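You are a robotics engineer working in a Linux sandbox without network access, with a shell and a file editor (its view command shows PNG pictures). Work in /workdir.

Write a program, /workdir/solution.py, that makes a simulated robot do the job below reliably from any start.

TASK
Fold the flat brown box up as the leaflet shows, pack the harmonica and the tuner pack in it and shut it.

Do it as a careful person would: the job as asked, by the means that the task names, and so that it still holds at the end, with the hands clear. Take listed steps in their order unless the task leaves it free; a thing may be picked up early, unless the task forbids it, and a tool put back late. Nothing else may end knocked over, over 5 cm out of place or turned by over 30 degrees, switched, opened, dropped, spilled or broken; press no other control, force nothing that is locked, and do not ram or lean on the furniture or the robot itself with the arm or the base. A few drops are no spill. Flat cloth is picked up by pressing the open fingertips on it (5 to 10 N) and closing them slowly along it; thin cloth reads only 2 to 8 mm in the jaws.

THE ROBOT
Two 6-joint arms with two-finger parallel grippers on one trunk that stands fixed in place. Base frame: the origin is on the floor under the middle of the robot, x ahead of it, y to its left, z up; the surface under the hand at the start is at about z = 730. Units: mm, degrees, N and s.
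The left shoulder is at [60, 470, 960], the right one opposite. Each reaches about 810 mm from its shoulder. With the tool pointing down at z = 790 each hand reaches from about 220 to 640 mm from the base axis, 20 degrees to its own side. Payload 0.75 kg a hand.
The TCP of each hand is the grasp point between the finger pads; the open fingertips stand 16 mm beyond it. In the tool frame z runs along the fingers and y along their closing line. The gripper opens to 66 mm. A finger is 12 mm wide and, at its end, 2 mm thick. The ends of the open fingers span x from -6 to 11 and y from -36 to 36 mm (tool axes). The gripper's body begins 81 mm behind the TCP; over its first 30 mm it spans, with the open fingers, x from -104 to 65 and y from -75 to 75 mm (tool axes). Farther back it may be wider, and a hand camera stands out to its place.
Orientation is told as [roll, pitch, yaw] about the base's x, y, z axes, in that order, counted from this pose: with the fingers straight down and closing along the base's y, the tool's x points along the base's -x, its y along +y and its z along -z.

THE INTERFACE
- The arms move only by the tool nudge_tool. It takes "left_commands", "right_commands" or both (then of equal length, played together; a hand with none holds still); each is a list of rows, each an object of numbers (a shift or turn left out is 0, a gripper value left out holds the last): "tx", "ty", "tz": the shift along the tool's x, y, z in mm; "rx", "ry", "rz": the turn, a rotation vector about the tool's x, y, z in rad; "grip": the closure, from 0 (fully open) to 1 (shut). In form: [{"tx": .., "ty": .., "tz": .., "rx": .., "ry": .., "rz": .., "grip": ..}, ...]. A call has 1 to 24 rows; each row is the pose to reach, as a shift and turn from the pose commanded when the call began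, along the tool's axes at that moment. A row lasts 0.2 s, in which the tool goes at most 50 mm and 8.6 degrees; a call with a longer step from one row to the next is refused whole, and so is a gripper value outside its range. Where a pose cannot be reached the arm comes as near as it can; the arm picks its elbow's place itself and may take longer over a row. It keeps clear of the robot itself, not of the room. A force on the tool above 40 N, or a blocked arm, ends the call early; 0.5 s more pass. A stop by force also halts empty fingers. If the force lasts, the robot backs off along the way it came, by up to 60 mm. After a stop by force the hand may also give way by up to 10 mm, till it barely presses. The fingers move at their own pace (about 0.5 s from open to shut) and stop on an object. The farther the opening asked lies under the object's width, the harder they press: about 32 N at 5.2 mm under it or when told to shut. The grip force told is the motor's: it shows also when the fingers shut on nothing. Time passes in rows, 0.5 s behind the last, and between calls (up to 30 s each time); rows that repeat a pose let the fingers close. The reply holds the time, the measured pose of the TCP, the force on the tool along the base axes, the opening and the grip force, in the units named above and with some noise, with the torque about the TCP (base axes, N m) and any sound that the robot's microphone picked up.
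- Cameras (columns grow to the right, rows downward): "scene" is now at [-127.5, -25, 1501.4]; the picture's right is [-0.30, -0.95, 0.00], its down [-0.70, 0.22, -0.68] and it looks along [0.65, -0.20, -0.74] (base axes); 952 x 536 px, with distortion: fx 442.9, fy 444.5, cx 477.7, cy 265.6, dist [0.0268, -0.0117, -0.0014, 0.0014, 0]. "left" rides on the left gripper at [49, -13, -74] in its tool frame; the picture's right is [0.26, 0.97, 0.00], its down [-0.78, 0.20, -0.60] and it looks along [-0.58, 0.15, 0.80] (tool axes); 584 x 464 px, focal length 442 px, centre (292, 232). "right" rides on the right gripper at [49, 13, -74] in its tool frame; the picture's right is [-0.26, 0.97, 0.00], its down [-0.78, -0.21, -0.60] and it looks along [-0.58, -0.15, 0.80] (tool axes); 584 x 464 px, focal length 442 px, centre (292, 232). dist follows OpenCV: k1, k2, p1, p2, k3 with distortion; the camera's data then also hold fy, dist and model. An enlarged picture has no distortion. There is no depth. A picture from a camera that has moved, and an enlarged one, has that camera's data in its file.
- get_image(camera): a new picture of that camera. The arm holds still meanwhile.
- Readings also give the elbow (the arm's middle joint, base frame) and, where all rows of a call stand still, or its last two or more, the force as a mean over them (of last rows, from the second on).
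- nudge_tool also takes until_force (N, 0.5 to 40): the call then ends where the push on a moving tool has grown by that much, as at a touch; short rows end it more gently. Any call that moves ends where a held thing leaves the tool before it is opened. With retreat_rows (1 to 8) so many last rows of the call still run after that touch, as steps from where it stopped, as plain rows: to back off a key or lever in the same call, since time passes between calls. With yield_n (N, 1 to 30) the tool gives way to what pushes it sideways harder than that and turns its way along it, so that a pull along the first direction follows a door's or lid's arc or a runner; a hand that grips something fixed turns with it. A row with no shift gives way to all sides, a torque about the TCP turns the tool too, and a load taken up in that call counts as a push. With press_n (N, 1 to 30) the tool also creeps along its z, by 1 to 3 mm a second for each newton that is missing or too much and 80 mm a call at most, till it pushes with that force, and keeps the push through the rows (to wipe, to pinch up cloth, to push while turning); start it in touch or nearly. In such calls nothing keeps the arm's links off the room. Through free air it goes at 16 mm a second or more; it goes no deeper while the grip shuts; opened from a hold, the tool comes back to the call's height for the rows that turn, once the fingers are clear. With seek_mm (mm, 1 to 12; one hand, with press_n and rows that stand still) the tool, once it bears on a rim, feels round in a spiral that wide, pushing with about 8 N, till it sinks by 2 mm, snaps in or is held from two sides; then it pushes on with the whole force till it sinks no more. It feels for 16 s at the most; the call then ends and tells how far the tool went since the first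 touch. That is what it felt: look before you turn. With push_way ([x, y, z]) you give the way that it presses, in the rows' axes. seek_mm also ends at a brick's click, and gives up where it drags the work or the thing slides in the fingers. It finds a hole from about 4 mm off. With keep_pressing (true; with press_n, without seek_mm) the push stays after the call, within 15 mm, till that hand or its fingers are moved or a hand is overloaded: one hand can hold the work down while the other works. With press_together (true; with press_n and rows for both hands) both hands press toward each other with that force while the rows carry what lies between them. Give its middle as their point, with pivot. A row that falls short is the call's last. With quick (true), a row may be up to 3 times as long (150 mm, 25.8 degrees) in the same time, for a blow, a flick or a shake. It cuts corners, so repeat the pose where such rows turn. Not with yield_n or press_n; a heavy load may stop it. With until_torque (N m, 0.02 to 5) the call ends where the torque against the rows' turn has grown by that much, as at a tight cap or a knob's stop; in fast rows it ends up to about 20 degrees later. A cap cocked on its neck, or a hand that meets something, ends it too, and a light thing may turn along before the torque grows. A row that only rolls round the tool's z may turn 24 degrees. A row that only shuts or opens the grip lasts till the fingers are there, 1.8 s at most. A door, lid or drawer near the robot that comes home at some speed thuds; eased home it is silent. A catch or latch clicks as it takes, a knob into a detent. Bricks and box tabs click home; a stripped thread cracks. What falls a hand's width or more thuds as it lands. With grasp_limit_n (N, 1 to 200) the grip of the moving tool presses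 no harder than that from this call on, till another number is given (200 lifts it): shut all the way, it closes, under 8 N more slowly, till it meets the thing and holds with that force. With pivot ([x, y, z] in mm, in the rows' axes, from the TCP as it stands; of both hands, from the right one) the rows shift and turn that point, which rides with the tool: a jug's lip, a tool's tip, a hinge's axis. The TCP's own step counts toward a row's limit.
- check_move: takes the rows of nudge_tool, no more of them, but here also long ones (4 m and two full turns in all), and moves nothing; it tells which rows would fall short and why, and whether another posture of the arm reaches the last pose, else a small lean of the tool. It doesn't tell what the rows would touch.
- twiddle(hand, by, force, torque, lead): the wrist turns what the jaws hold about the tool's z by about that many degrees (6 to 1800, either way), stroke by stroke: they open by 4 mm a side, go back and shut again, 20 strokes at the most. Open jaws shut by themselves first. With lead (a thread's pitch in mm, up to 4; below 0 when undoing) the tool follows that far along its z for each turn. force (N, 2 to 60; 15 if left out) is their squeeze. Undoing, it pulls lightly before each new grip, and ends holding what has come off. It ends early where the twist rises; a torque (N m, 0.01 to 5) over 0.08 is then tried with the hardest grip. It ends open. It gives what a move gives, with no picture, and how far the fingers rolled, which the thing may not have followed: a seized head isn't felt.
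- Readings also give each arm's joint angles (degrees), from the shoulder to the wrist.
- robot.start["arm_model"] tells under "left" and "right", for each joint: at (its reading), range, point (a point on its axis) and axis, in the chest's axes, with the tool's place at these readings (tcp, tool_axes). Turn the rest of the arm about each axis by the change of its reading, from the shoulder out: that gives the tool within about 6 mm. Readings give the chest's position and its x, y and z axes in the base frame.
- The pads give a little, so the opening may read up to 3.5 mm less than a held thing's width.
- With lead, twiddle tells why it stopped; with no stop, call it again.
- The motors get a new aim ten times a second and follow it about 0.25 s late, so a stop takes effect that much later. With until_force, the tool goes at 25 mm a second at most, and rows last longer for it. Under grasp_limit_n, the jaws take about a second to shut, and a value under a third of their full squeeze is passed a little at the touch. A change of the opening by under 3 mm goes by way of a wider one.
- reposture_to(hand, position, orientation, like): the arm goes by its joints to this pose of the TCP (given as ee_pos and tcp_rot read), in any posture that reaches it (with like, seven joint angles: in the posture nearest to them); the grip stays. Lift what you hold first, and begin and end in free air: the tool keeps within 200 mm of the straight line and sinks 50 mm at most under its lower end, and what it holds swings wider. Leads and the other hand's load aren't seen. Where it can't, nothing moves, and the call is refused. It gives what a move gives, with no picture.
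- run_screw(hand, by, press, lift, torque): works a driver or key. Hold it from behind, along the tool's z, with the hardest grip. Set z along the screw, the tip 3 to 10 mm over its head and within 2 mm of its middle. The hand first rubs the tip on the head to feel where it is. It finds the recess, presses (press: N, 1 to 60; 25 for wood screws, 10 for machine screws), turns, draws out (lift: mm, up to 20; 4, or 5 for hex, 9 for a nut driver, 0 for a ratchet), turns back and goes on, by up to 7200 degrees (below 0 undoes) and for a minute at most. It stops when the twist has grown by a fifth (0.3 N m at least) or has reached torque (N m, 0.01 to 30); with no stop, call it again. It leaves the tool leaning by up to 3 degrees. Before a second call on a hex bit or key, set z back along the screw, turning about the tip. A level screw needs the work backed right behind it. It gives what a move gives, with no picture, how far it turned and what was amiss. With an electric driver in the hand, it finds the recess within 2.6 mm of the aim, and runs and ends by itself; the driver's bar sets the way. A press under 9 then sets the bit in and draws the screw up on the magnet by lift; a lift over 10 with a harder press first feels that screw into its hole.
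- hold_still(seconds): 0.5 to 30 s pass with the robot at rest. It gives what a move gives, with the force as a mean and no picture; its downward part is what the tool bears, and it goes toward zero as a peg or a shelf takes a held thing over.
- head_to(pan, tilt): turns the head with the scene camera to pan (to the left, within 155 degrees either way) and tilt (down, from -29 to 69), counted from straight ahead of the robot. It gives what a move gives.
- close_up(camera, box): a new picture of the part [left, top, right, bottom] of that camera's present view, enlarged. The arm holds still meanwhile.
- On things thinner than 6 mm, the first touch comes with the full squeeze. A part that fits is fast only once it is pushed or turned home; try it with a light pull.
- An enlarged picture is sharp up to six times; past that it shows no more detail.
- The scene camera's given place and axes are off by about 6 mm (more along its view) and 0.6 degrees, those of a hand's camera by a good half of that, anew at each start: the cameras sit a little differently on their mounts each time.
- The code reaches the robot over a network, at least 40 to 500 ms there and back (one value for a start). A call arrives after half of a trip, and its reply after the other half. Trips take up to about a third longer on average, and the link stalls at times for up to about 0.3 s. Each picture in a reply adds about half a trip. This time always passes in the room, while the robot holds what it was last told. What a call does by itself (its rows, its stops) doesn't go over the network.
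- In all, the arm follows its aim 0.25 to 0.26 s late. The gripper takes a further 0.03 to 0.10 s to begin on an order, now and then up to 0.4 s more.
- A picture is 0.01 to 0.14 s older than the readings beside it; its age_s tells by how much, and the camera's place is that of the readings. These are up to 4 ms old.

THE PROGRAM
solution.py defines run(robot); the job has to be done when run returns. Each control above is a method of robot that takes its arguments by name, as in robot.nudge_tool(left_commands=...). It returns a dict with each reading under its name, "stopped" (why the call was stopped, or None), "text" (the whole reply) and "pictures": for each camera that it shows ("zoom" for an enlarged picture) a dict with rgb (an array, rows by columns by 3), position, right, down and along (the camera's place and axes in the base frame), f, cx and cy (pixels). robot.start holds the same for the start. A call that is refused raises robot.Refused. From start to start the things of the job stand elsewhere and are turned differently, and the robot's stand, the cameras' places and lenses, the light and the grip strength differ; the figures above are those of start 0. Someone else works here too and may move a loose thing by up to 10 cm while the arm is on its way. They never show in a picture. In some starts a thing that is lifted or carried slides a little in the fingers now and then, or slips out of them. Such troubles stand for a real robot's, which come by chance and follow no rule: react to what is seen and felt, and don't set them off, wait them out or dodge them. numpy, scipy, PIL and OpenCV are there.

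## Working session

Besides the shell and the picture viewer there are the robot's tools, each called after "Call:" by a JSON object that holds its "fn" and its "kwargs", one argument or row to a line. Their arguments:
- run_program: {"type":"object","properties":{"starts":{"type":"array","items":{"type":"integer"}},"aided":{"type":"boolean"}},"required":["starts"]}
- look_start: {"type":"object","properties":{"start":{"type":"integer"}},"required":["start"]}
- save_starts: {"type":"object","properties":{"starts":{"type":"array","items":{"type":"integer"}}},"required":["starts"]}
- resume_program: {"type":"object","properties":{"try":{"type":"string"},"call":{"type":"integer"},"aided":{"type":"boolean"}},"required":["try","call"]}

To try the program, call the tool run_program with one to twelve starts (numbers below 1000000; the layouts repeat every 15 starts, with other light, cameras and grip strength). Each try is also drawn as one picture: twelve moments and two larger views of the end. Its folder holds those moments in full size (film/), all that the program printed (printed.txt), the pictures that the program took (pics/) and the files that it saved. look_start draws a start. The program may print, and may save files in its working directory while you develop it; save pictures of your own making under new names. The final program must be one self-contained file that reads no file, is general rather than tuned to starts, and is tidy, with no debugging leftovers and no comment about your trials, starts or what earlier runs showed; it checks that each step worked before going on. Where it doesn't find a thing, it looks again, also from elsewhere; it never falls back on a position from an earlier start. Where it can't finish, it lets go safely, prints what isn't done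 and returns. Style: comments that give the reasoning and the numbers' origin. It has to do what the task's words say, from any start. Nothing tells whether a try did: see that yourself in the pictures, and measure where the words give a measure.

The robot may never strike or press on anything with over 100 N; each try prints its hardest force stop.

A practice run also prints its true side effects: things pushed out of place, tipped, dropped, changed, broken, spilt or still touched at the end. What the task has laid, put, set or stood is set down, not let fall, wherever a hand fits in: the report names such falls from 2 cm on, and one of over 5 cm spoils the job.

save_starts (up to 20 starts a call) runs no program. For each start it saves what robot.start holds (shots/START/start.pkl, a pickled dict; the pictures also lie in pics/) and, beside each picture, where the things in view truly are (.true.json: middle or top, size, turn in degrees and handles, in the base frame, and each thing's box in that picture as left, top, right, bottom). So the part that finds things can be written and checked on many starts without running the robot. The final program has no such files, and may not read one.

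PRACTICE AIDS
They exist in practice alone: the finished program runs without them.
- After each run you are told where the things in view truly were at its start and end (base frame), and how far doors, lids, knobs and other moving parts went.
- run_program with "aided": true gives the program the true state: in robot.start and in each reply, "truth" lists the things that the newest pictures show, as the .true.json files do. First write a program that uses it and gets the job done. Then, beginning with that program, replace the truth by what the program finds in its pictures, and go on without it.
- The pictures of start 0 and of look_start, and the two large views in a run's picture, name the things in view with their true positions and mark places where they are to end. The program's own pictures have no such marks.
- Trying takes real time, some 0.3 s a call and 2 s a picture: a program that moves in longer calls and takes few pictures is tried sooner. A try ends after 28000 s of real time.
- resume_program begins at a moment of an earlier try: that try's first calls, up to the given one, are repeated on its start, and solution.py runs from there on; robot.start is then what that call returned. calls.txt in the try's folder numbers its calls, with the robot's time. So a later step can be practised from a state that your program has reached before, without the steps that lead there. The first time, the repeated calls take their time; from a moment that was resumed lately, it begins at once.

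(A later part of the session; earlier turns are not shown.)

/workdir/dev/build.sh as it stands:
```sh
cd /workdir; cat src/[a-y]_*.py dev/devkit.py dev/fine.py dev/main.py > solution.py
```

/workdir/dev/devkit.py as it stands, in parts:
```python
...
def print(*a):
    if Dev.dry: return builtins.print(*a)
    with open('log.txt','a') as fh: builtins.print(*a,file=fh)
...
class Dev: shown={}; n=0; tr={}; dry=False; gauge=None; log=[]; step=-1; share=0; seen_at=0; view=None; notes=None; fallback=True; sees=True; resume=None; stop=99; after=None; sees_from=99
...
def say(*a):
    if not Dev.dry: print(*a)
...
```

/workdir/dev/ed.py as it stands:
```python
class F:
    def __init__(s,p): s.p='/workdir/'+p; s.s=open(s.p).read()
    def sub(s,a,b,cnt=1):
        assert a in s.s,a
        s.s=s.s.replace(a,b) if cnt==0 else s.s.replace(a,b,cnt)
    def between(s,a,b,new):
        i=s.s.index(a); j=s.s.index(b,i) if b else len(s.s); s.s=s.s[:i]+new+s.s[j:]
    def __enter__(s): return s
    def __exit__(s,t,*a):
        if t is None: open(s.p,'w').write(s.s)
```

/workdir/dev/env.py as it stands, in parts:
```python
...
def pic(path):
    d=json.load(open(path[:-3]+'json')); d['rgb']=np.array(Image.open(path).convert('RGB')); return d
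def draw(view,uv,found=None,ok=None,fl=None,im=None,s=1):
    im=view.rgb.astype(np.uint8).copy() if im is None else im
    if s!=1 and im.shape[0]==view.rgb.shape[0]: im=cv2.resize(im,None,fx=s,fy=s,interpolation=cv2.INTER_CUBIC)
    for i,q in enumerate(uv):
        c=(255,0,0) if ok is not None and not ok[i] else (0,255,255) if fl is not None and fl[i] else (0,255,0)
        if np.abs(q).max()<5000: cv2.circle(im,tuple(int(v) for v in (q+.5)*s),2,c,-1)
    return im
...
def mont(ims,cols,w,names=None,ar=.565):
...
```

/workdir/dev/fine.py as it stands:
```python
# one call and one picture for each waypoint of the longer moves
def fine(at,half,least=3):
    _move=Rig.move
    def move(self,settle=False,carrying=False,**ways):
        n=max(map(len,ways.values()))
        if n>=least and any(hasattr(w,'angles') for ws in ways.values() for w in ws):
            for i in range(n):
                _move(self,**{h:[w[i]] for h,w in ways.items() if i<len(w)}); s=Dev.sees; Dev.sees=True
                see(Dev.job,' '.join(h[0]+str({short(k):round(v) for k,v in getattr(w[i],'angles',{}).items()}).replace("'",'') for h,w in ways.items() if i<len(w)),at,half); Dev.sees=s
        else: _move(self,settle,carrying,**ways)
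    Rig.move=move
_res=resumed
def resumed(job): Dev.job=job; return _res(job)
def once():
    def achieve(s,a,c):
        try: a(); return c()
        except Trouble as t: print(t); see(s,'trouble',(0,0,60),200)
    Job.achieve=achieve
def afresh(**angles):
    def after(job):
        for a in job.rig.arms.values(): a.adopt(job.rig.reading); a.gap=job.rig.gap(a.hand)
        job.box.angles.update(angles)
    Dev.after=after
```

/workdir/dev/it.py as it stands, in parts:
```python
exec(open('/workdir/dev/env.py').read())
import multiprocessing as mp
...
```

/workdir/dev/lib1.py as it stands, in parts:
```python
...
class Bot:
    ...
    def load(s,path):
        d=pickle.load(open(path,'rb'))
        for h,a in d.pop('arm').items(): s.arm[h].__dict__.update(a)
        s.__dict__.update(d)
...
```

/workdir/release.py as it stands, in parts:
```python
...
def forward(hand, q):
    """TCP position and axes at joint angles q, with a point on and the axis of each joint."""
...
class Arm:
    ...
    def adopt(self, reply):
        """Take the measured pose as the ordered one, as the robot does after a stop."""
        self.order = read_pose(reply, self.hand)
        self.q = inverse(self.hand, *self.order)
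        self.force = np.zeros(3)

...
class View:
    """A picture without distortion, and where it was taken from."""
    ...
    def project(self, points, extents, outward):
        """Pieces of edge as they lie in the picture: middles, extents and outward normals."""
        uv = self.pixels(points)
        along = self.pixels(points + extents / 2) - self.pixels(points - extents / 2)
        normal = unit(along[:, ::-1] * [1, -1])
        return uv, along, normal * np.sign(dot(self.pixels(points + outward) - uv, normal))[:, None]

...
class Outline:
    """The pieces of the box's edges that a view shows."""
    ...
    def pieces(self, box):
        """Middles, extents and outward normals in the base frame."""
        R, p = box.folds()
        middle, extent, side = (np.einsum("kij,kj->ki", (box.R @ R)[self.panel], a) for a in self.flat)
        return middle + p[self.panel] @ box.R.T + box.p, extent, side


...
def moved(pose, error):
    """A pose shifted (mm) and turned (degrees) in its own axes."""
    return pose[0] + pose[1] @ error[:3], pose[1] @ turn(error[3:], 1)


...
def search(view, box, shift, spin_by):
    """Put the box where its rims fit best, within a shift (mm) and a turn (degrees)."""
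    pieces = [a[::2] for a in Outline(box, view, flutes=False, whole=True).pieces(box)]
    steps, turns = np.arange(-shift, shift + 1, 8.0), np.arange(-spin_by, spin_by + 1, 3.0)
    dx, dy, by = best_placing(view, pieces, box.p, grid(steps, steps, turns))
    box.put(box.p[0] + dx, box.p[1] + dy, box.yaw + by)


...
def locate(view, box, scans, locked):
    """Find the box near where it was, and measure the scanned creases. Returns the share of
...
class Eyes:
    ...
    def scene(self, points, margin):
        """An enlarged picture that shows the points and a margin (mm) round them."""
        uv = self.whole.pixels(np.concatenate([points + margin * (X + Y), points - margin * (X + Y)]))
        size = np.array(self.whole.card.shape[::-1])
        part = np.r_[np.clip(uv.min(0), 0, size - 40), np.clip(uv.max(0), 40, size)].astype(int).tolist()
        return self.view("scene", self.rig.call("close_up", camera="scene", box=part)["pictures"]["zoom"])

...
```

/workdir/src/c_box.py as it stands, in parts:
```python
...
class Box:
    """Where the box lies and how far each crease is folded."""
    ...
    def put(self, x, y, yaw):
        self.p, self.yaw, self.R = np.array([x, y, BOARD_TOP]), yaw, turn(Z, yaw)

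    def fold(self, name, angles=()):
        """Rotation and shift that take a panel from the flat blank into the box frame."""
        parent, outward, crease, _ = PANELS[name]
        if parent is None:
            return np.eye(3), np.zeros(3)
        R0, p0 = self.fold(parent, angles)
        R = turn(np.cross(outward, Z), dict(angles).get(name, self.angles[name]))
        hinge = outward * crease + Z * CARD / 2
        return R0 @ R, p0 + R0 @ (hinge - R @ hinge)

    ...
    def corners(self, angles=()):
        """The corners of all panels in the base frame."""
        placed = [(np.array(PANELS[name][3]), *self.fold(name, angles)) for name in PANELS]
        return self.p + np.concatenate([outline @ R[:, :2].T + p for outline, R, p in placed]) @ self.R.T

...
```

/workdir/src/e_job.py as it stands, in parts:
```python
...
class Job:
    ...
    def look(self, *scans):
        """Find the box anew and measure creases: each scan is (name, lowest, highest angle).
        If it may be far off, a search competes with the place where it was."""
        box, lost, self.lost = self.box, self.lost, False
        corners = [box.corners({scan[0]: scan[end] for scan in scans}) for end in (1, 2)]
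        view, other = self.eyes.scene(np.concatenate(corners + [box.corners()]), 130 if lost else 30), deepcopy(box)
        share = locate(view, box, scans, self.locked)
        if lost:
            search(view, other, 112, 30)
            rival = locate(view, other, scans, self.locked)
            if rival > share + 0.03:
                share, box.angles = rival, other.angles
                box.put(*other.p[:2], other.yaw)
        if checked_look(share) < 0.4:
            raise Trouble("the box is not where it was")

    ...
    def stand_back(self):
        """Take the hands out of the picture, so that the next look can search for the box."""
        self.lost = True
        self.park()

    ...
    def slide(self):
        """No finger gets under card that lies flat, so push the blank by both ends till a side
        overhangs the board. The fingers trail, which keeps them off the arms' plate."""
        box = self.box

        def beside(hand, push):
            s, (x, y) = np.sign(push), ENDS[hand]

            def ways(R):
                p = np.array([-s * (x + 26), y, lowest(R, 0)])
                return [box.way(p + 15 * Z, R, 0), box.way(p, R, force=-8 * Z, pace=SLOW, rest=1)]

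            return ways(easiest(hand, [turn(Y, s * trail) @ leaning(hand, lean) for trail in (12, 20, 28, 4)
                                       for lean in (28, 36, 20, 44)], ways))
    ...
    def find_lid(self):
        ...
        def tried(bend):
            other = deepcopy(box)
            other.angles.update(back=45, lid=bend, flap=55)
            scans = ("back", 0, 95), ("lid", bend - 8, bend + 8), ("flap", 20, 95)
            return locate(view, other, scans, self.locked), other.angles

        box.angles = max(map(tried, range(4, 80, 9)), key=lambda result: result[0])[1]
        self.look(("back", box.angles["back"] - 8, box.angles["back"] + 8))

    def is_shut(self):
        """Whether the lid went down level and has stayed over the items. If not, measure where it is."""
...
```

```bash
cd /workdir && cat > /tmp/t.py <<'E'
exec(open('/workdir/dev/env.py').read())
d=pickle.load(open('runs/074_start102/state_19.pkl','rb')); B=Box(0,0,0); B.__dict__.update(d['job']['board'])
L=[l for l in pickle.load(open('runs/075_start102/log.pkl','rb'))]; arms=L[0]['arms']
ims=[];names=[]
for n in ('248','249','256','257','269','270','285','286'):
    v=View('scene',pic('runs/073_start102/pics/%s_zoom.png'%n),arms,B); v.pose=moved(v.given,d['errors']['scene'])
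    box=Box(0,0,0); box.__dict__.update(deepcopy(d['box'])); box.put(*L[0]['after'][0][:2],L[0]['after'][1])
    if int(n)>250:
        box.angles.update(back=45,lid=40); search(v,box,112,30)
    t=time.time()
    def tried(bend):
        other = deepcopy(box)
        other.angles.update(back=45, lid=bend, flap=55)
        scans = ("back", 0, 95), ("lid", bend - 8, bend + 8), ("flap", 20, 95)
        return locate(v, other, scans, d['job']['locked']), other
    R=[tried(b) for b in range(4,80,9)]
    print(n,'%.1f s'%(time.time()-t),box.p.round(),' | '.join('%.2f %.0f %.0f %.0f'%(s,o.angles['back'],o.angles['lid'],o.angles['flap']) for s,o in R))
    o=max(R,key=lambda r:r[0])[1]; ol=Outline(o,v); uv=v.project(*ol.pieces(o))[0]
    ims.append(draw(v,uv)); names.append(n)
mont(ims,3,600,names,.6)
E
python3 /tmp/t.py
```

```text
248 25.9 s [385.   3. 738.] 0.68 93 3 20 | 0.69 93 3 24 | 0.87 47 29 61 | 0.87 47 29 61 | 0.87 47 29 61 | 0.87 47 29 61 | 0.87 47 29 60 | 0.62 15 65 38 | 0.62 6 74 90
249 22.9 s [385.   3. 738.] 0.64 93 4 20 | 0.66 93 4 20 | 0.83 47 29 61 | 0.83 47 29 61 | 0.83 47 29 60 | 0.82 47 29 49 | 0.82 46 30 43 | 0.60 14 66 38 | 0.62 3 76 93
256 25.1 s [409.  27. 738.] 0.63 93 3 24 | 0.87 15 33 60 | 0.87 14 33 60 | 0.87 14 33 60 | 0.87 14 34 60 | 0.86 14 34 59 | 0.82 14 33 35 | 0.81 14 34 24 | 0.61 3 57 15
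257 22.5 s [409.  27. 738.] 0.59 92 3 24 | 0.82 15 32 60 | 0.82 14 33 61 | 0.82 14 33 60 | 0.82 14 34 60 | 0.76 13 35 47 | 0.81 13 35 57 | 0.60 4 47 24 | 0.55 11 72 20
269 25.7 s [409.  27. 738.] 0.66 13 17 84 | 0.68 12 18 80 | 0.87 4 31 66 | 0.87 3 32 66 | 0.91 0 36 63 | 0.90 0 36 63 | 0.83 0 36 62 | 0.82 2 34 24 | 0.58 3 74 93
270 22.3 s [409.  27. 738.] 0.64 16 15 89 | 0.65 13 17 80 | 0.84 4 31 67 | 0.85 3 32 66 | 0.79 0 36 62 | 0.79 0 36 62 | 0.61 -4 44 41 | 0.60 -4 55 21 | 0.56 4 76 89
285 24.7 s [409.  27. 738.] 0.63 96 -4 93 | 0.85 5 42 54 | 0.85 5 42 55 | 0.81 5 41 50 | 0.87 5 43 74 | 0.83 0 47 73 | 0.82 0 47 59 | 0.76 0 49 54 | 0.72 0 50 51
286 22.5 s [409.  27. 738.] 0.83 6 41 55 | 0.76 8 38 55 | 0.81 6 41 60 | 0.82 5 42 55 | 0.84 5 42 74 | 0.73 0 47 73 | 0.70 0 48 56 | 0.62 0 57 30 | 0.59 0 56 26
```

View /workdir/pics/m.png

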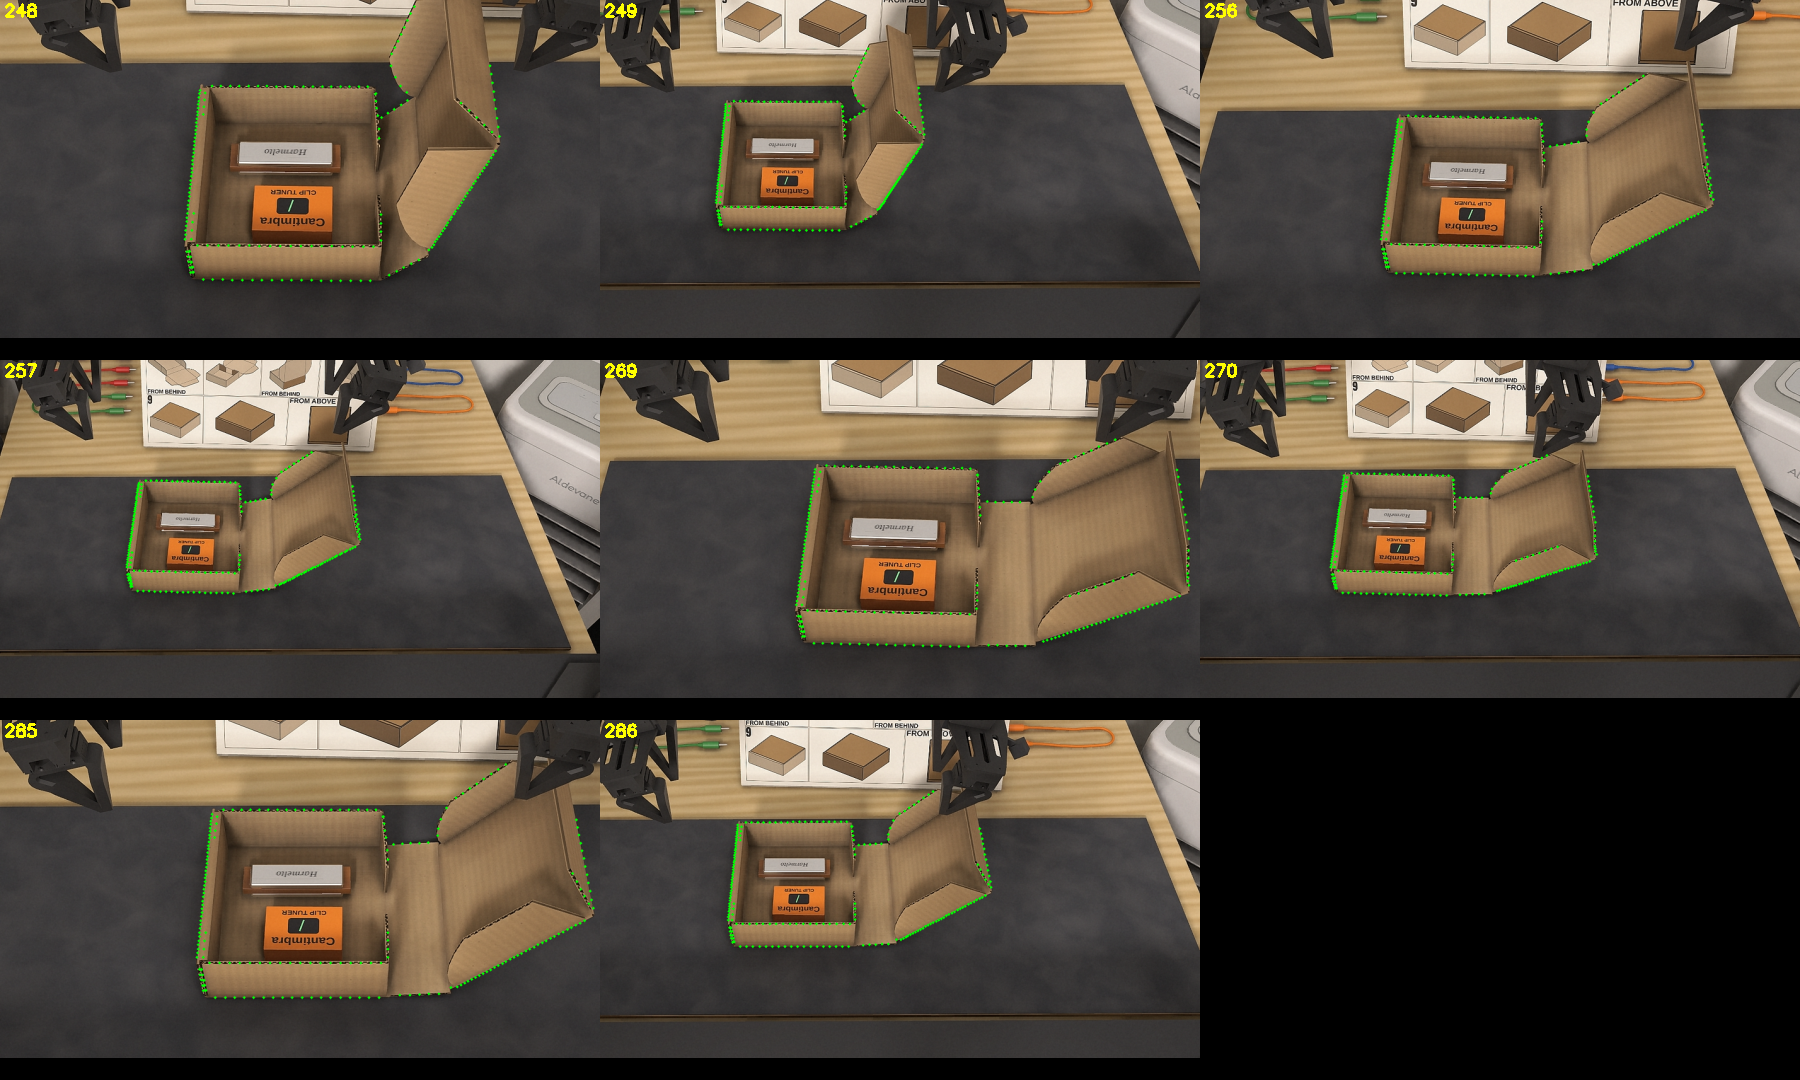

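```bash
cd /workdir && python3 - <<'E'
exec(open('/workdir/dev/ed.py').read())
with F('src/e_job.py') as f:
    f.sub('''        box = self.box
        view = self.eyes.scene(np.concatenate([box.corners({"back": a, "lid": 0})''','''        box = self.box
        self.look(("back", 0, 95))
        view = self.eyes.scene(np.concatenate([box.corners({"back": a, "lid": 0})''')
    f.sub('''            return locate(view, other, scans, self.locked), other.angles

        box.angles = max(map(tried, range(4, 80, 9)), key=lambda result: result[0])[1]
        self.look(("back", box.angles["back"] - 8, box.angles["back"] + 8))
''','''            return locate(view, other, scans, self.locked), other

        box.adopt(max(map(tried, range(4, 80, 12)), key=lambda result: result[0])[1])
        say("lid found", box.angles["back"], box.angles["lid"], box.angles["flap"])
''')
    f.sub('''                share, box.angles = rival, other.angles
                box.put(*other.p[:2], other.yaw)
''','''                share = rival
                box.adopt(other)
''')
with F('src/c_box.py') as f:
    f.sub('''    def fold(self, name, angles=()):''','''    def adopt(self, other):
        self.put(*other.p[:2], other.yaw)
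        self.angles = other.angles

    def fold(self, name, angles=()):''')
E
sh dev/build.sh
```

```text
(no output)
```

Call:
{"fn": "resume_program", "kwargs": {
  "try": "073_start102",
  "call": 193,
  "aided": true
}}

```text
start 102: the program ran to its end; ended at 497 s after 33 calls; force stops 0; side effects: none; picture: runs/076_start102/film.png
truly, at the start (base frame, mm): flat brown box middle [395.0, 1.0, 739.0], turned 180.0 degrees; harmonica middle [347.0, 319.0, 748.0], turned 97.0 degrees; flat brown box inside top [395.0, -1.0, 741.0], turned 180.0 degrees; tuner pack middle [315.0, -486.0, 749.0], turned 62.0 degrees; flat brown box right front ear middle [282.0, 108.0, 739.0], turned to -0.0 degrees (shut 90.0, open 0.0); flat brown box wall top middle [395.0, 139.0, 739.0], turned to -0.0 degrees (shut 90.0, open 0.0); flat brown box front wall middle [395.0, 109.0, 739.0], turned to -0.0 degrees (shut 90.0, open 0.0); flat brown box inner wall middle [395.0, 168.0, 739.0], turned to -0.0 degrees (shut 90.0, open 0.0); flat brown box lid flap middle [395.0, -309.0, 739.0], turned to 0.0 degrees (shut 90.0, open 0.0); flat brown box lid middle [395.0, -211.0, 739.0], turned to 0.0 degrees (shut 90.0, open 0.0); flat brown box left lid wing middle [497.0, -214.0, 739.0], turned to 0.0 degrees (shut 90.0, open 0.0); flat brown box right lid wing middle [292.0, -214.0, 739.0], turned to 0.0 degrees (shut 90.0, open 0.0); flat brown box right side middle [282.0, 1.0, 739.0], turned to -0.0 degrees (shut 90.0, open 0.0); flat brown box back wall middle [395.0, -108.0, 739.0], turned to -0.0 degrees (shut 90.0, open 0.0); flat brown box left front ear middle [508.0, 108.0, 739.0], turned to -0.0 degrees (shut 90.0, open 0.0); flat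 brown box left back ear middle [508.0, -107.0, 739.0], turned to 0.0 degrees (shut 90.0, open 0.0)
truly, at the end (base frame, mm): flat brown box middle [389.0, 10.0, 739.0], turned -179.0 degrees; harmonica middle [425.0, 15.0, 751.0], turned 90.0 degrees; flat brown box inside top [390.0, 9.0, 741.0], turned -179.0 degrees; tuner pack middle [361.0, 6.0, 752.0], turned 90.0 degrees; flat brown box wall top middle [389.0, 89.0, 793.0], turned to 86.8 degrees (shut 90.0, open 0.0); flat brown box front wall middle [389.0, 92.0, 766.0], turned to 89.5 degrees (shut 90.0, open 0.0); flat brown box inner wall middle [389.0, 85.0, 767.0], turned to 92.4 degrees (shut 90.0, open 0.0); flat brown box lid flap middle [389.0, 81.0, 764.0], turned to 85.1 degrees (shut 90.0, open 0.0); flat brown box right front ear middle [332.0, 88.0, 765.0], turned to 89.6 degrees (shut 90.0, open 0.0); flat brown box back wall middle [390.0, -72.0, 766.0], turned to 87.8 degrees (shut 90.0, open 0.0); flat brown box lid middle [390.0, 3.0, 789.0], turned to 94.7 degrees (shut 90.0, open 0.0); flat brown box left back ear middle [447.0, -67.0, 765.0], turned to 89.5 degrees (shut 90.0, open 0.0); flat brown box right back ear middle [334.0, -69.0, 765.0], turned to 89.5 degrees (shut 90.0, open 0.0); flat brown box left lid wing middle [469.0, 7.0, 769.0], turned to 96.4 degrees (shut 90.0, open 0.0); flat brown box left side middle [476.0, 11.0, 766.0], turned to 91.0 degrees (shut 90.0, open 0.0); black work board middle [395.0, -77.0, 734.0], turned -90.0 degrees
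truly, parts that move: flat brown box right front ear turns from 90 (shut) to 0 (open) degrees: -0 at the start, -0 to 89.6 on the way, 89.6 at the end; flat brown box wall top turns from 90 (shut) to 0 (open) degrees: -0 at the start, -0 to 86.9 on the way, 86.8 at the end; flat brown box front wall turns from 90 (shut) to 0 (open) degrees: -0 at the start, -0 to 89.5 on the way, 89.5 at the end; flat brown box inner wall turns from 90 (shut) to 0 (open) degrees: -0 at the start, -0 to 92.5 on the way, 92.4 at the end; flat brown box lid flap turns from 90 (shut) to 0 (open) degrees: 0 at the start, 0 to 126 on the way, 85.1 at the end; flat brown box lid turns from 90 (shut) to 0 (open) degrees: 0 at the start, 0 to 94.7 on the way, 94.7 at the end; flat brown box left lid wing turns from 90 (shut) to 0 (open) degrees: 0 at the start, 0 to 97.1 on the way, 96.4 at the end; flat brown box right lid wing turns from 90 (shut) to 0 (open) degrees: 0 at the start, 0 to 95.1 on the way, 94.5 at the end
```

```bash
cd /workdir; cut -c1-230 runs/076_start102/log.txt | grep -v skim; cat > dev/main.py <<'E'
Dev.sees=True; Dev.fallback=False
Dev.resume=('074_start102',19); once()
def after(job):
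    for h,a in job.rig.arms.items():
        a.adopt(job.rig.reading); a.order=forward(h,a.q+a.sag)[:2]
    job.box.angles.update(back=90,lid=59)
    job.stand_back(); job.is_shut()
Dev.after=after
E
sh dev/build.sh
```

```text
 203 look 0.85 moved [ -0.1 -10.1] err [ 0.7  0.6 -0.1] back=2 | inner 92 
== 19 shut the lid: call 203 t 446
  214 under lid: L[-7 86 21] e[3 -1 0] F[-2 2 1] g0 R[-16 -252  28] e[4 -1 1] F[-3 -1 4] g66 | [-0.3  1.6  0.2] 0 
  216 lid over: L[-7 86 21] e[3 -1 0] F[0 1 2] g0 R[-20 56 173] e[0 0 -1] F[-2 -3 2] g66 | [-0.3  1.6 -0.2] 0 lid 51, back 90
 220 look 0.77 moved [ 0.4 -1. ] err [0.1 0.6 0.4] lid=58 flap=50 | flap 48, lid 57, bear+ 90 
  223 flap in: L[-8 57 107] e[2 0 1] F[-1 6 2] g0 R[3 -61 61] e[3 -1 1] F[-2 -6 4] g58 | [ 0.1 -0.4 -0.6] 0 flap 118
  225 lid 77: L[-12 60 62] e[-2 -7 3] F[1 2 0] g0 R[3 -59 51] e[3 0 3] F[-4 -6 8] g60 | [ 0.1 -0.4 -0.6] 0 flap 126, lid 75
  227 left off: L[-11 58 90] e[-1 3 -3] F[-4 3 0] g0 R[1 -61 39] e[1 -2 -5] F[0 -2 3] g59 | [ 0.1  0.6 -0.1] 0 flap 87, lid 92, back 88
  229 lid 90: L[-12 60 51] e[-2 5 -7] F[-2 2 2] g0 R[-1 -60 39] e[-1 -1 -5] F[3 3 -2] g59 | [ 0.1  0.6 -0.1] 0 flap 85, lid 95
level True 94.7
The box is folded, packed and shut.
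```

Call:
{"fn": "resume_program", "kwargs": {
  "try": "073_start102",
  "call": 212,
  "aided": true
}}

```text
start 102: the program ran to its end; ended at 547 s after 28 calls; force stops 1, the hardest at 40 N; side effects: none; picture: runs/077_start102/film.png
truly, at the start (base frame, mm): flat brown box middle [395.0, 1.0, 739.0], turned 180.0 degrees; harmonica middle [347.0, 319.0, 748.0], turned 97.0 degrees; flat brown box inside top [395.0, -1.0, 741.0], turned 180.0 degrees; tuner pack middle [315.0, -486.0, 749.0], turned 62.0 degrees; flat brown box right front ear middle [282.0, 108.0, 739.0], turned to -0.0 degrees (shut 90.0, open 0.0); flat brown box wall top middle [395.0, 139.0, 739.0], turned to -0.0 degrees (shut 90.0, open 0.0); flat brown box front wall middle [395.0, 109.0, 739.0], turned to -0.0 degrees (shut 90.0, open 0.0); flat brown box inner wall middle [395.0, 168.0, 739.0], turned to -0.0 degrees (shut 90.0, open 0.0); flat brown box lid flap middle [395.0, -309.0, 739.0], turned to 0.0 degrees (shut 90.0, open 0.0); flat brown box lid middle [395.0, -211.0, 739.0], turned to 0.0 degrees (shut 90.0, open 0.0); flat brown box left lid wing middle [497.0, -214.0, 739.0], turned to 0.0 degrees (shut 90.0, open 0.0); flat brown box right lid wing middle [292.0, -214.0, 739.0], turned to 0.0 degrees (shut 90.0, open 0.0); flat brown box right side middle [282.0, 1.0, 739.0], turned to -0.0 degrees (shut 90.0, open 0.0); flat brown box back wall middle [395.0, -108.0, 739.0], turned to -0.0 degrees (shut 90.0, open 0.0); flat brown box left front ear middle [508.0, 108.0, 739.0], turned to -0.0 degrees (shut 90.0, open 0.0); flat brown box left back ear middle [508.0, -107.0, 739.0], turned to 0.0 degrees (shut 90.0, open 0.0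)
truly, at the end (base frame, mm): flat brown box middle [393.0, 16.0, 739.0], turned 179.0 degrees; harmonica middle [428.0, 19.0, 751.0], turned 89.0 degrees; flat brown box inside top [393.0, 14.0, 741.0], turned 179.0 degrees; tuner pack middle [364.0, 12.0, 752.0], turned 89.0 degrees; flat brown box wall top middle [394.0, 95.0, 793.0], turned to 86.8 degrees (shut 90.0, open 0.0); flat brown box front wall middle [394.0, 98.0, 766.0], turned to 89.5 degrees (shut 90.0, open 0.0); flat brown box inner wall middle [394.0, 91.0, 767.0], turned to 92.4 degrees (shut 90.0, open 0.0); flat brown box lid flap middle [394.0, 86.0, 764.0], turned to 85.1 degrees (shut 90.0, open 0.0); flat brown box right front ear middle [337.0, 95.0, 766.0], turned to 89.6 degrees (shut 90.0, open 0.0); flat brown box back wall middle [392.0, -67.0, 766.0], turned to 87.8 degrees (shut 90.0, open 0.0); flat brown box lid middle [393.0, 9.0, 789.0], turned to 94.7 degrees (shut 90.0, open 0.0); flat brown box left back ear middle [449.0, -63.0, 766.0], turned to 89.5 degrees (shut 90.0, open 0.0); flat brown box right back ear middle [335.0, -62.0, 766.0], turned to 89.5 degrees (shut 90.0, open 0.0); black work board middle [395.0, -77.0, 734.0], turned -90.0 degrees; flat brown box left lid wing middle [472.0, 10.0, 769.0], turned to 96.5 degrees (shut 90.0, open 0.0); flat brown box left side middle [479.0, 15.0, 766.0], turned to 90.6 degrees (shut 90.0, open 0.0)
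truly, parts that move: flat brown box right front ear turns from 90 (shut) to 0 (open) degrees: -0 at the start, -0 to 89.6 on the way, 89.6 at the end; flat brown box wall top turns from 90 (shut) to 0 (open) degrees: -0 at the start, -0 to 86.9 on the way, 86.8 at the end; flat brown box front wall turns from 90 (shut) to 0 (open) degrees: -0 at the start, -0 to 89.5 on the way, 89.5 at the end; flat brown box inner wall turns from 90 (shut) to 0 (open) degrees: -0 at the start, -0 to 92.4 on the way, 92.4 at the end; flat brown box lid flap turns from 90 (shut) to 0 (open) degrees: 0 at the start, 0 to 127 on the way, 85.1 at the end; flat brown box lid turns from 90 (shut) to 0 (open) degrees: 0 at the start, 0 to 94.7 on the way, 94.7 at the end; flat brown box left lid wing turns from 90 (shut) to 0 (open) degrees: 0 at the start, 0 to 97.1 on the way, 96.5 at the end; flat brown box right lid wing turns from 90 (shut) to 0 (open) degrees: 0 at the start, 0 to 95.1 on the way, 94.5 at the end
```

Call:
{"fn": "resume_program", "kwargs": {
  "try": "073_start102",
  "call": 246,
  "aided": true
}}

```text
start 102: the program ran to its end; ended at 670 s after 32 calls; force stops 2, the hardest at 45 N; side effects: none; picture: runs/078_start102/film.png
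truly, at the start (base frame, mm): flat brown box middle [395.0, 1.0, 739.0], turned 180.0 degrees; harmonica middle [347.0, 319.0, 748.0], turned 97.0 degrees; flat brown box inside top [395.0, -1.0, 741.0], turned 180.0 degrees; tuner pack middle [315.0, -486.0, 749.0], turned 62.0 degrees; flat brown box right front ear middle [282.0, 108.0, 739.0], turned to -0.0 degrees (shut 90.0, open 0.0); flat brown box wall top middle [395.0, 139.0, 739.0], turned to -0.0 degrees (shut 90.0, open 0.0); flat brown box front wall middle [395.0, 109.0, 739.0], turned to -0.0 degrees (shut 90.0, open 0.0); flat brown box inner wall middle [395.0, 168.0, 739.0], turned to -0.0 degrees (shut 90.0, open 0.0); flat brown box lid flap middle [395.0, -309.0, 739.0], turned to 0.0 degrees (shut 90.0, open 0.0); flat brown box lid middle [395.0, -211.0, 739.0], turned to 0.0 degrees (shut 90.0, open 0.0); flat brown box left lid wing middle [497.0, -214.0, 739.0], turned to 0.0 degrees (shut 90.0, open 0.0); flat brown box right lid wing middle [292.0, -214.0, 739.0], turned to 0.0 degrees (shut 90.0, open 0.0); flat brown box right side middle [282.0, 1.0, 739.0], turned to -0.0 degrees (shut 90.0, open 0.0); flat brown box back wall middle [395.0, -108.0, 739.0], turned to -0.0 degrees (shut 90.0, open 0.0); flat brown box left front ear middle [508.0, 108.0, 739.0], turned to -0.0 degrees (shut 90.0, open 0.0); flat brown box left back ear middle [508.0, -107.0, 739.0], turned to 0.0 degrees (shut 90.0, open 0.0)
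truly, at the end (base frame, mm): flat brown box middle [417.0, 22.0, 739.0], turned 179.0 degrees; harmonica middle [452.0, 24.0, 751.0], turned 89.0 degrees; flat brown box inside top [417.0, 21.0, 741.0], turned 179.0 degrees; tuner pack middle [388.0, 18.0, 752.0], turned 89.0 degrees; flat brown box lid flap middle [415.0, -213.0, 880.0], turned to 59.0 degrees (shut 90.0, open 0.0); flat brown box right lid wing middle [335.0, -152.0, 821.0], turned to 95.0 degrees (shut 90.0, open 0.0); flat brown box lid middle [415.0, -165.0, 804.0], turned to 34.5 degrees (shut 90.0, open 0.0); flat brown box left lid wing middle [495.0, -154.0, 821.0], turned to 97.1 degrees (shut 90.0, open 0.0); flat brown box wall top middle [418.0, 101.0, 793.0], turned to 86.8 degrees (shut 90.0, open 0.0); flat brown box front wall middle [418.0, 104.0, 766.0], turned to 89.5 degrees (shut 90.0, open 0.0); flat brown box inner wall middle [418.0, 97.0, 767.0], turned to 92.4 degrees (shut 90.0, open 0.0); flat brown box right front ear middle [361.0, 101.0, 766.0], turned to 89.6 degrees (shut 90.0, open 0.0); flat brown box left front ear middle [475.0, 100.0, 766.0], turned to 89.6 degrees (shut 90.0, open 0.0); flat brown box right back ear middle [360.0, -55.0, 766.0], turned to 89.5 degrees (shut 90.0, open 0.0); flat brown box back wall middle [416.0, -85.0, 744.0], turned to 10.8 degrees (shut 90.0, open 0.0); flat brown box left back ear middle [473.0, -58.0, 766.0], turned to 86.8 degrees (shut 90.0, open 0.0)
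truly, parts that move: flat brown box right front ear turns from 90 (shut) to 0 (open) degrees: -0 at the start, -0 to 89.6 on the way, 89.6 at the end; flat brown box wall top turns from 90 (shut) to 0 (open) degrees: -0 at the start, -0 to 86.9 on the way, 86.8 at the end; flat brown box front wall turns from 90 (shut) to 0 (open) degrees: -0 at the start, -0 to 90.5 on the way, 89.5 at the end; flat brown box inner wall turns from 90 (shut) to 0 (open) degrees: -0 at the start, -0 to 92.4 on the way, 92.4 at the end; flat brown box lid flap turns from 90 (shut) to 0 (open) degrees: 0 at the start, 0 to 138.4 on the way, 59 at the end; flat brown box lid turns from 90 (shut) to 0 (open) degrees: 0 at the start, 0 to 81.7 on the way, 34.5 at the end; flat brown box left lid wing turns from 90 (shut) to 0 (open) degrees: 0 at the start, 0 to 97.1 on the way, 97.1 at the end; flat brown box right lid wing turns from 90 (shut) to 0 (open) degrees: 0 at the start, 0 to 95.1 on the way, 95 at the end
```

```bash
cd /workdir; cut -c1-230 runs/07[78]_start102/log.txt | grep -v skim
```

```text
 204 look 0.80 moved [ 3.2 -5.3] err [-0.2  0.3  0.2] back=46 | inner 92, flap 62, lid 28, back 47 
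lid found 47.26584484604094 28.520139841445925 61.29345720203131
level False 28.4
== 19 shut the lid: call 205 t 486
  209 under lid: L[-8 88 21] e[2 1 0] F[-2 1 2] g0 R[-21 -135 206] e[-1 2 2] F[1 0 0] g66 | [-0.2  0.2  0.1] 0 
  211 lid over: L[-8 88 21] e[2 0 0] F[-2 1 1] g0 R[-20 54 168] e[0 -2 -5] F[-4 -4 1] g66 | [-0.2  0.2  0.3] 0 lid 52, back 90
 215 look 0.77 moved [ 0.3 -1. ] err [ 0.1 -0.8  0.2] lid=61 flap=61 | lid 60, bear+ 90 
  218 flap in: L[-10 57 95] e[0 -3 -2] F[-2 7 1] g0 R[2 -61 58] e[2 0 -2] F[-2 -5 6] g58 | [ 0.1 -0.8  0.2] 0 flap 125
  220 lid 77: L[-13 61 58] e[-3 -6 0] F[0 4 0] g0 R[2 -61 48] e[2 -2 0] F[-4 -5 8] g60 | [ 0.1 -0.8  0.2] 0 lid 79, back 87
  222 left off: L[-10 54 90] e[0 -1 -3] F[-4 4 0] g0 R[0 -62 36] e[0 -3 -8] F[-2 -2 6] g60 | [ 0.1 -0.8 -0. ] 0 flap 85, lid 95
  224 lid 90: L[-11 56 52] e[-1 1 -6] F[-2 0 3] g0 R[-1 -60 37] e[-1 -1 -7] F[2 2 -1] g60 | [ 0.1 -0.8 -0. ] 0 
level True 94.7
The box is folded, packed and shut.
 204 look 0.71 moved [27.  12.4] err [-0.2 -0.3  0.2] back=0 | inner 92, flap 75, lid 42, back 5 | WRONG flap 55/75 lid 49/42 back 0/5
lid found 4.7044850372155285 42.4386703392704 73.48059073632413
level False 41.6
== 19 shut the lid: call 205 t 584
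  209 under lid: L[-8 87 20] e[2 0 -1] F[-2 2 2] g0 R[-18 -215 131] e[2 -2 5] F[-3 0 1] g66 | [-0.1  0.8  0.1] 0 
  211 lid over: L[-8 87 20] e[2 -1 -1] F[-2 2 1] g0 R[-26 58 168] e[-6 2 -6] F[-4 -4 0] g66 | [-0.1  0.8  0.1] 0 back 14
 215 look 0.71 moved [ 0.5 -0.9] err [ 0.4 -0.2 -0. ] lid=38 flap=78 | back 12 | WRONG back 95/12
  218 flap in: L[-15 33 137] e[-5 -6 -3] F[-3 3 1] g0 R[-5 -56 56] e[-5 4 -4] F[-1 -1 0] g58 | [ 0.4 -0.2 -0. ] 0 
  220 lid 77: L[-16 52 61] e[-6 -15  3] F[1 1 2] g0 R[-7 -57 41] e[-7 2 -7] F[-4 -3 1] g59 | [ 0.4 -0.2 -0. ] 0 lid 40
  222 left off: L[-11 54 91] e[-1 0 -2] F[-3 3 0] g0 R[-10 -59 29] e[-10 -1 -15] F[-2 -3 2] g59 | [ 0.4 -0.2 -0. ] 0 
  224 lid 90: L[-10 55 52] e[0 1 -6] F[0 -1 2] g0 R[-7 -60 30] e[-7 -2 -14] F[0 0 -2] g59 | [ 0.4 -0.2 -0. ] 0 
 228 look 0.71 moved [  0.2 -10.2] err [ 0.4  0.7 -0.1] back=93 | flap 59, lid 34 | WRONG flap 89/59 lid 86/34 back 93/11
lid found 11.891929142700386 33.41114640770248 60.17766062626645
level False 34.5
Not done: shut the lid.
```

```bash
cd /workdir && python3 - <<'E'
for r in ('073_start100','073_start103'):
    L=[l.split() for l in open('runs/%s/calls.txt'%r) if l[0].isdigit()]
    print(r,' '.join('%s:%.0f%s'%(l[0],float(l[1]),{'nudge_tool':'','close_up':'c','get_image':'g','hold_still':'h','head_to':''}[l[3]]) for l in L if l[3]!='nudge_tool'))
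E
sed -n '/def skim/,/def fold_side/p' src/e_job.py
```

```text
073_start100 1:1 2:2g 3:3c 5:6g 6:6g 8:11g 9:12g 11:16g 12:17g 14:21g 15:22g 16:23c 22:40c 36:59c 37:60c 41:74h 44:79c 49:117h 52:122c 55:155h 58:160c 60:165c 65:204h 68:208c 70:214c 75:253h 78:258c 83:275h 86:279c 91:297h 94:301c 102:322c 106:331c 125:372c 135:398h 138:403c 144:422h 147:426c 155:447c 158:459h 161:464c 166:478c 171:494c 176:509c 180:526h 183:530c 189:550c 196:576h 199:580c 202:593c 205:599g 211:617c 212:619c 214:622c 217:630g 224:651c 225:653c 240:686c 248:707c
073_start103 1:1 2:1g 3:2c 5:5g 6:5g 8:9g 9:9g 11:13g 12:13g 14:17g 15:17g 16:18c 22:33c 43:56c 44:56c 48:68h 51:73c 56:109h 59:113c 62:145h 65:149c 70:164h 73:168c 78:184h 81:188c 89:205c 93:213c 110:244c 120:268h 123:271c 129:289h 132:292c 140:310c 143:321h 146:325c 151:338c 156:353c 161:366c 165:382h 168:385c 172:398h 175:402c 178:412c 181:418g 187:434c 188:435c 190:437c 193:441g 199:457c 200:459c 215:487c 223:506c
    def skim(self, height=1.3, **travels):
        """Move fingertips that press on the board by so much in the box's axes, just above the
        board: on it, their friction would bend the soft arm down till they jam. That is finer
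        than the arms follow, so each short step corrects the height that the last one reached.
        A free fingertip lags by 7 mm at most; one that lags more drags, and is raised."""
        rig, ends = self.rig, {}
        for hand, travel in travels.items():
            p = rig.tip(hand)[0]
            ends[hand] = np.r_[p[:2], max(p[2], rig.arms[hand].tip()[0][2] - 2) + height] + self.box.R @ travel
        for _ in range(26):
            ways = {}
            for hand, end in ends.items():
                (aimed, R), p, forth = rig.arms[hand].tip(), rig.tip(hand)[0], self.box.R @ unit(travels[hand])
                left, lag = (end - p) @ forth, (aimed - p) @ forth
                if lag > 9:
                    end[2] = max(end[2], p[2] + 0.6)
                if left > 1:
                    rise = 0.8 * (end - p)[2] + (lag > 9)
                    ways[hand] = [Way(aimed + min(left, 6, 13 - lag) * forth + rise * Z, R, pace=5)]
            say("   skim", *[np.round(np.r_[end - rig.tip(hand)[0], (rig.arms[hand].tip()[0] - rig.tip(hand)[0])[[0, 2]]], 1) for hand, end in ends.items()])
            if not ways:
                return
            rig.move(**ways)

    def slide(self):
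        """No finger gets under card that lies flat, so push the blank by both ends till a side
        overhangs the board. The fingers trail, which keeps them off the arms' plate."""
        box = self.box

        def beside(hand, push):
            s, (x, y) = np.sign(push), ENDS[hand]

            def ways(R):
                p = np.array([-s * (x + 26), y, lowest(R, 0)])
                return [box.way(p + 15 * Z, R, 0), box.way(p, R, force=-8 * Z, pace=SLOW, rest=1)]

            return ways(easiest(hand, [turn(Y, s * trail) @ leaning(hand, lean) for trail in (12, 20, 28, 4)
                                       for lean in (28, 36, 20, 44)], ways))

        self.choose_goal()
        say("goal", self.goal)
        play = dict.fromkeys(HANDS, 24.0)       # the fingertips' way to the blank's edge
        for height in (1.3, 0.9, 0.5):          # lower, in case a fingertip passed over the card
            if self.overhangs():
                return
            shorts, before = {hand: self.short(ENDS[hand][1]) for hand in HANDS}, box.p
            pushes = {hand: short * np.sign(self.goal) for hand, short in shorts.items() if not -4 < short < 1.5}
            self.approach(**{hand: beside(hand, push)[0] for hand, push in pushes.items()})
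            self.look()
            if np.linalg.norm(box.p - before) > 4:
                raise Trouble("the blank was moved")
            self.rig.move(**{hand: beside(hand, push) for hand, push in pushes.items()})
            self.skim(height, **{hand: X * (push + np.sign(push) * play[hand]) for hand, push in pushes.items()})
            tips = {hand: self.rig.arms[hand].tip() for hand in pushes}
            self.rig.move(**{hand: [Way(p + [-12 * np.sign(pushes[hand]), 0, 25], R)] for hand, (p, R) in tips.items()})
            see(self, "slid")
            box.put(*(box.p + np.sign(self.goal) * self.short(0) * self.board.R[:, 0])[:2], self.board.yaw)
            self.lost = True
            self.look()
            say("short", np.array([self.short(y) for y in (163, 60, -60, -305)]))
            for hand in pushes:
                lack = self.short(ENDS[hand][1]) * np.sign(shorts[hand])
                play[hand] += lack * (abs(lack) < 6)        # more than that is not due to play

    def slid(self):
        self.look()
        return self.overhangs()

    def start_crease(self, s):
        """Side s lies on the board: press it flat and tip the rest of the blank up by the
        overhanging one, which leaves it raised. The nearer hand takes the far side."""
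        self.slide()
        hand, presser = ("right", "left") if s > 0 and self.box.p[1] > 40 else ("left", "right")
        R = self.hook_axes(hand, -s, True)

        def tipped(angle, **how):
            T = turn(Y, s * angle)
            hinge = np.array([s * 86.5, 0, CARD / 2])
            return self.hook(hand, -s, R, 5, {("side", s): angle}, tilt=(T, hinge - T @ hinge), **how)

        hover, *press = self.pressing(presser, (126 if s > 0 else -114, 45 * HANDS[presser]), 20, (20, 12, 28, 36))
        self.approach(**{hand: raised(tipped(0, off=7), 20), presser: hover})
        self.rig.move(**{hand: [tipped(0, off=7, pace=SLOW, rest=1)], presser: press})
        see(self, "beside")
        self.rig.move(**{hand: [tipped(0, along=7, pace=4, rest=1)]
                         + [tipped(a, along=7, push=1.5, pace=20) for a in (4, 12, 24, 36, 48)]})
        self.wait(2)
        see(self, "tipped")
        self.rig.move(**{hand: [tipped(a, along=4, pace=30) for a in (36, 24, 12, 5)]
                         + [tipped(0, along=3, pace=SLOW), tipped(0, off=7)]})
        self.box.angles["side", s] = 15
        self.rig.move(**{hand: self.let_up(hand, 60), presser: self.let_up(presser, 60)})

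    def hold_blank(self):
        self.hold_floor("right", (0, -50), (42, 36, 30))

    def fold_side(self, s):
```

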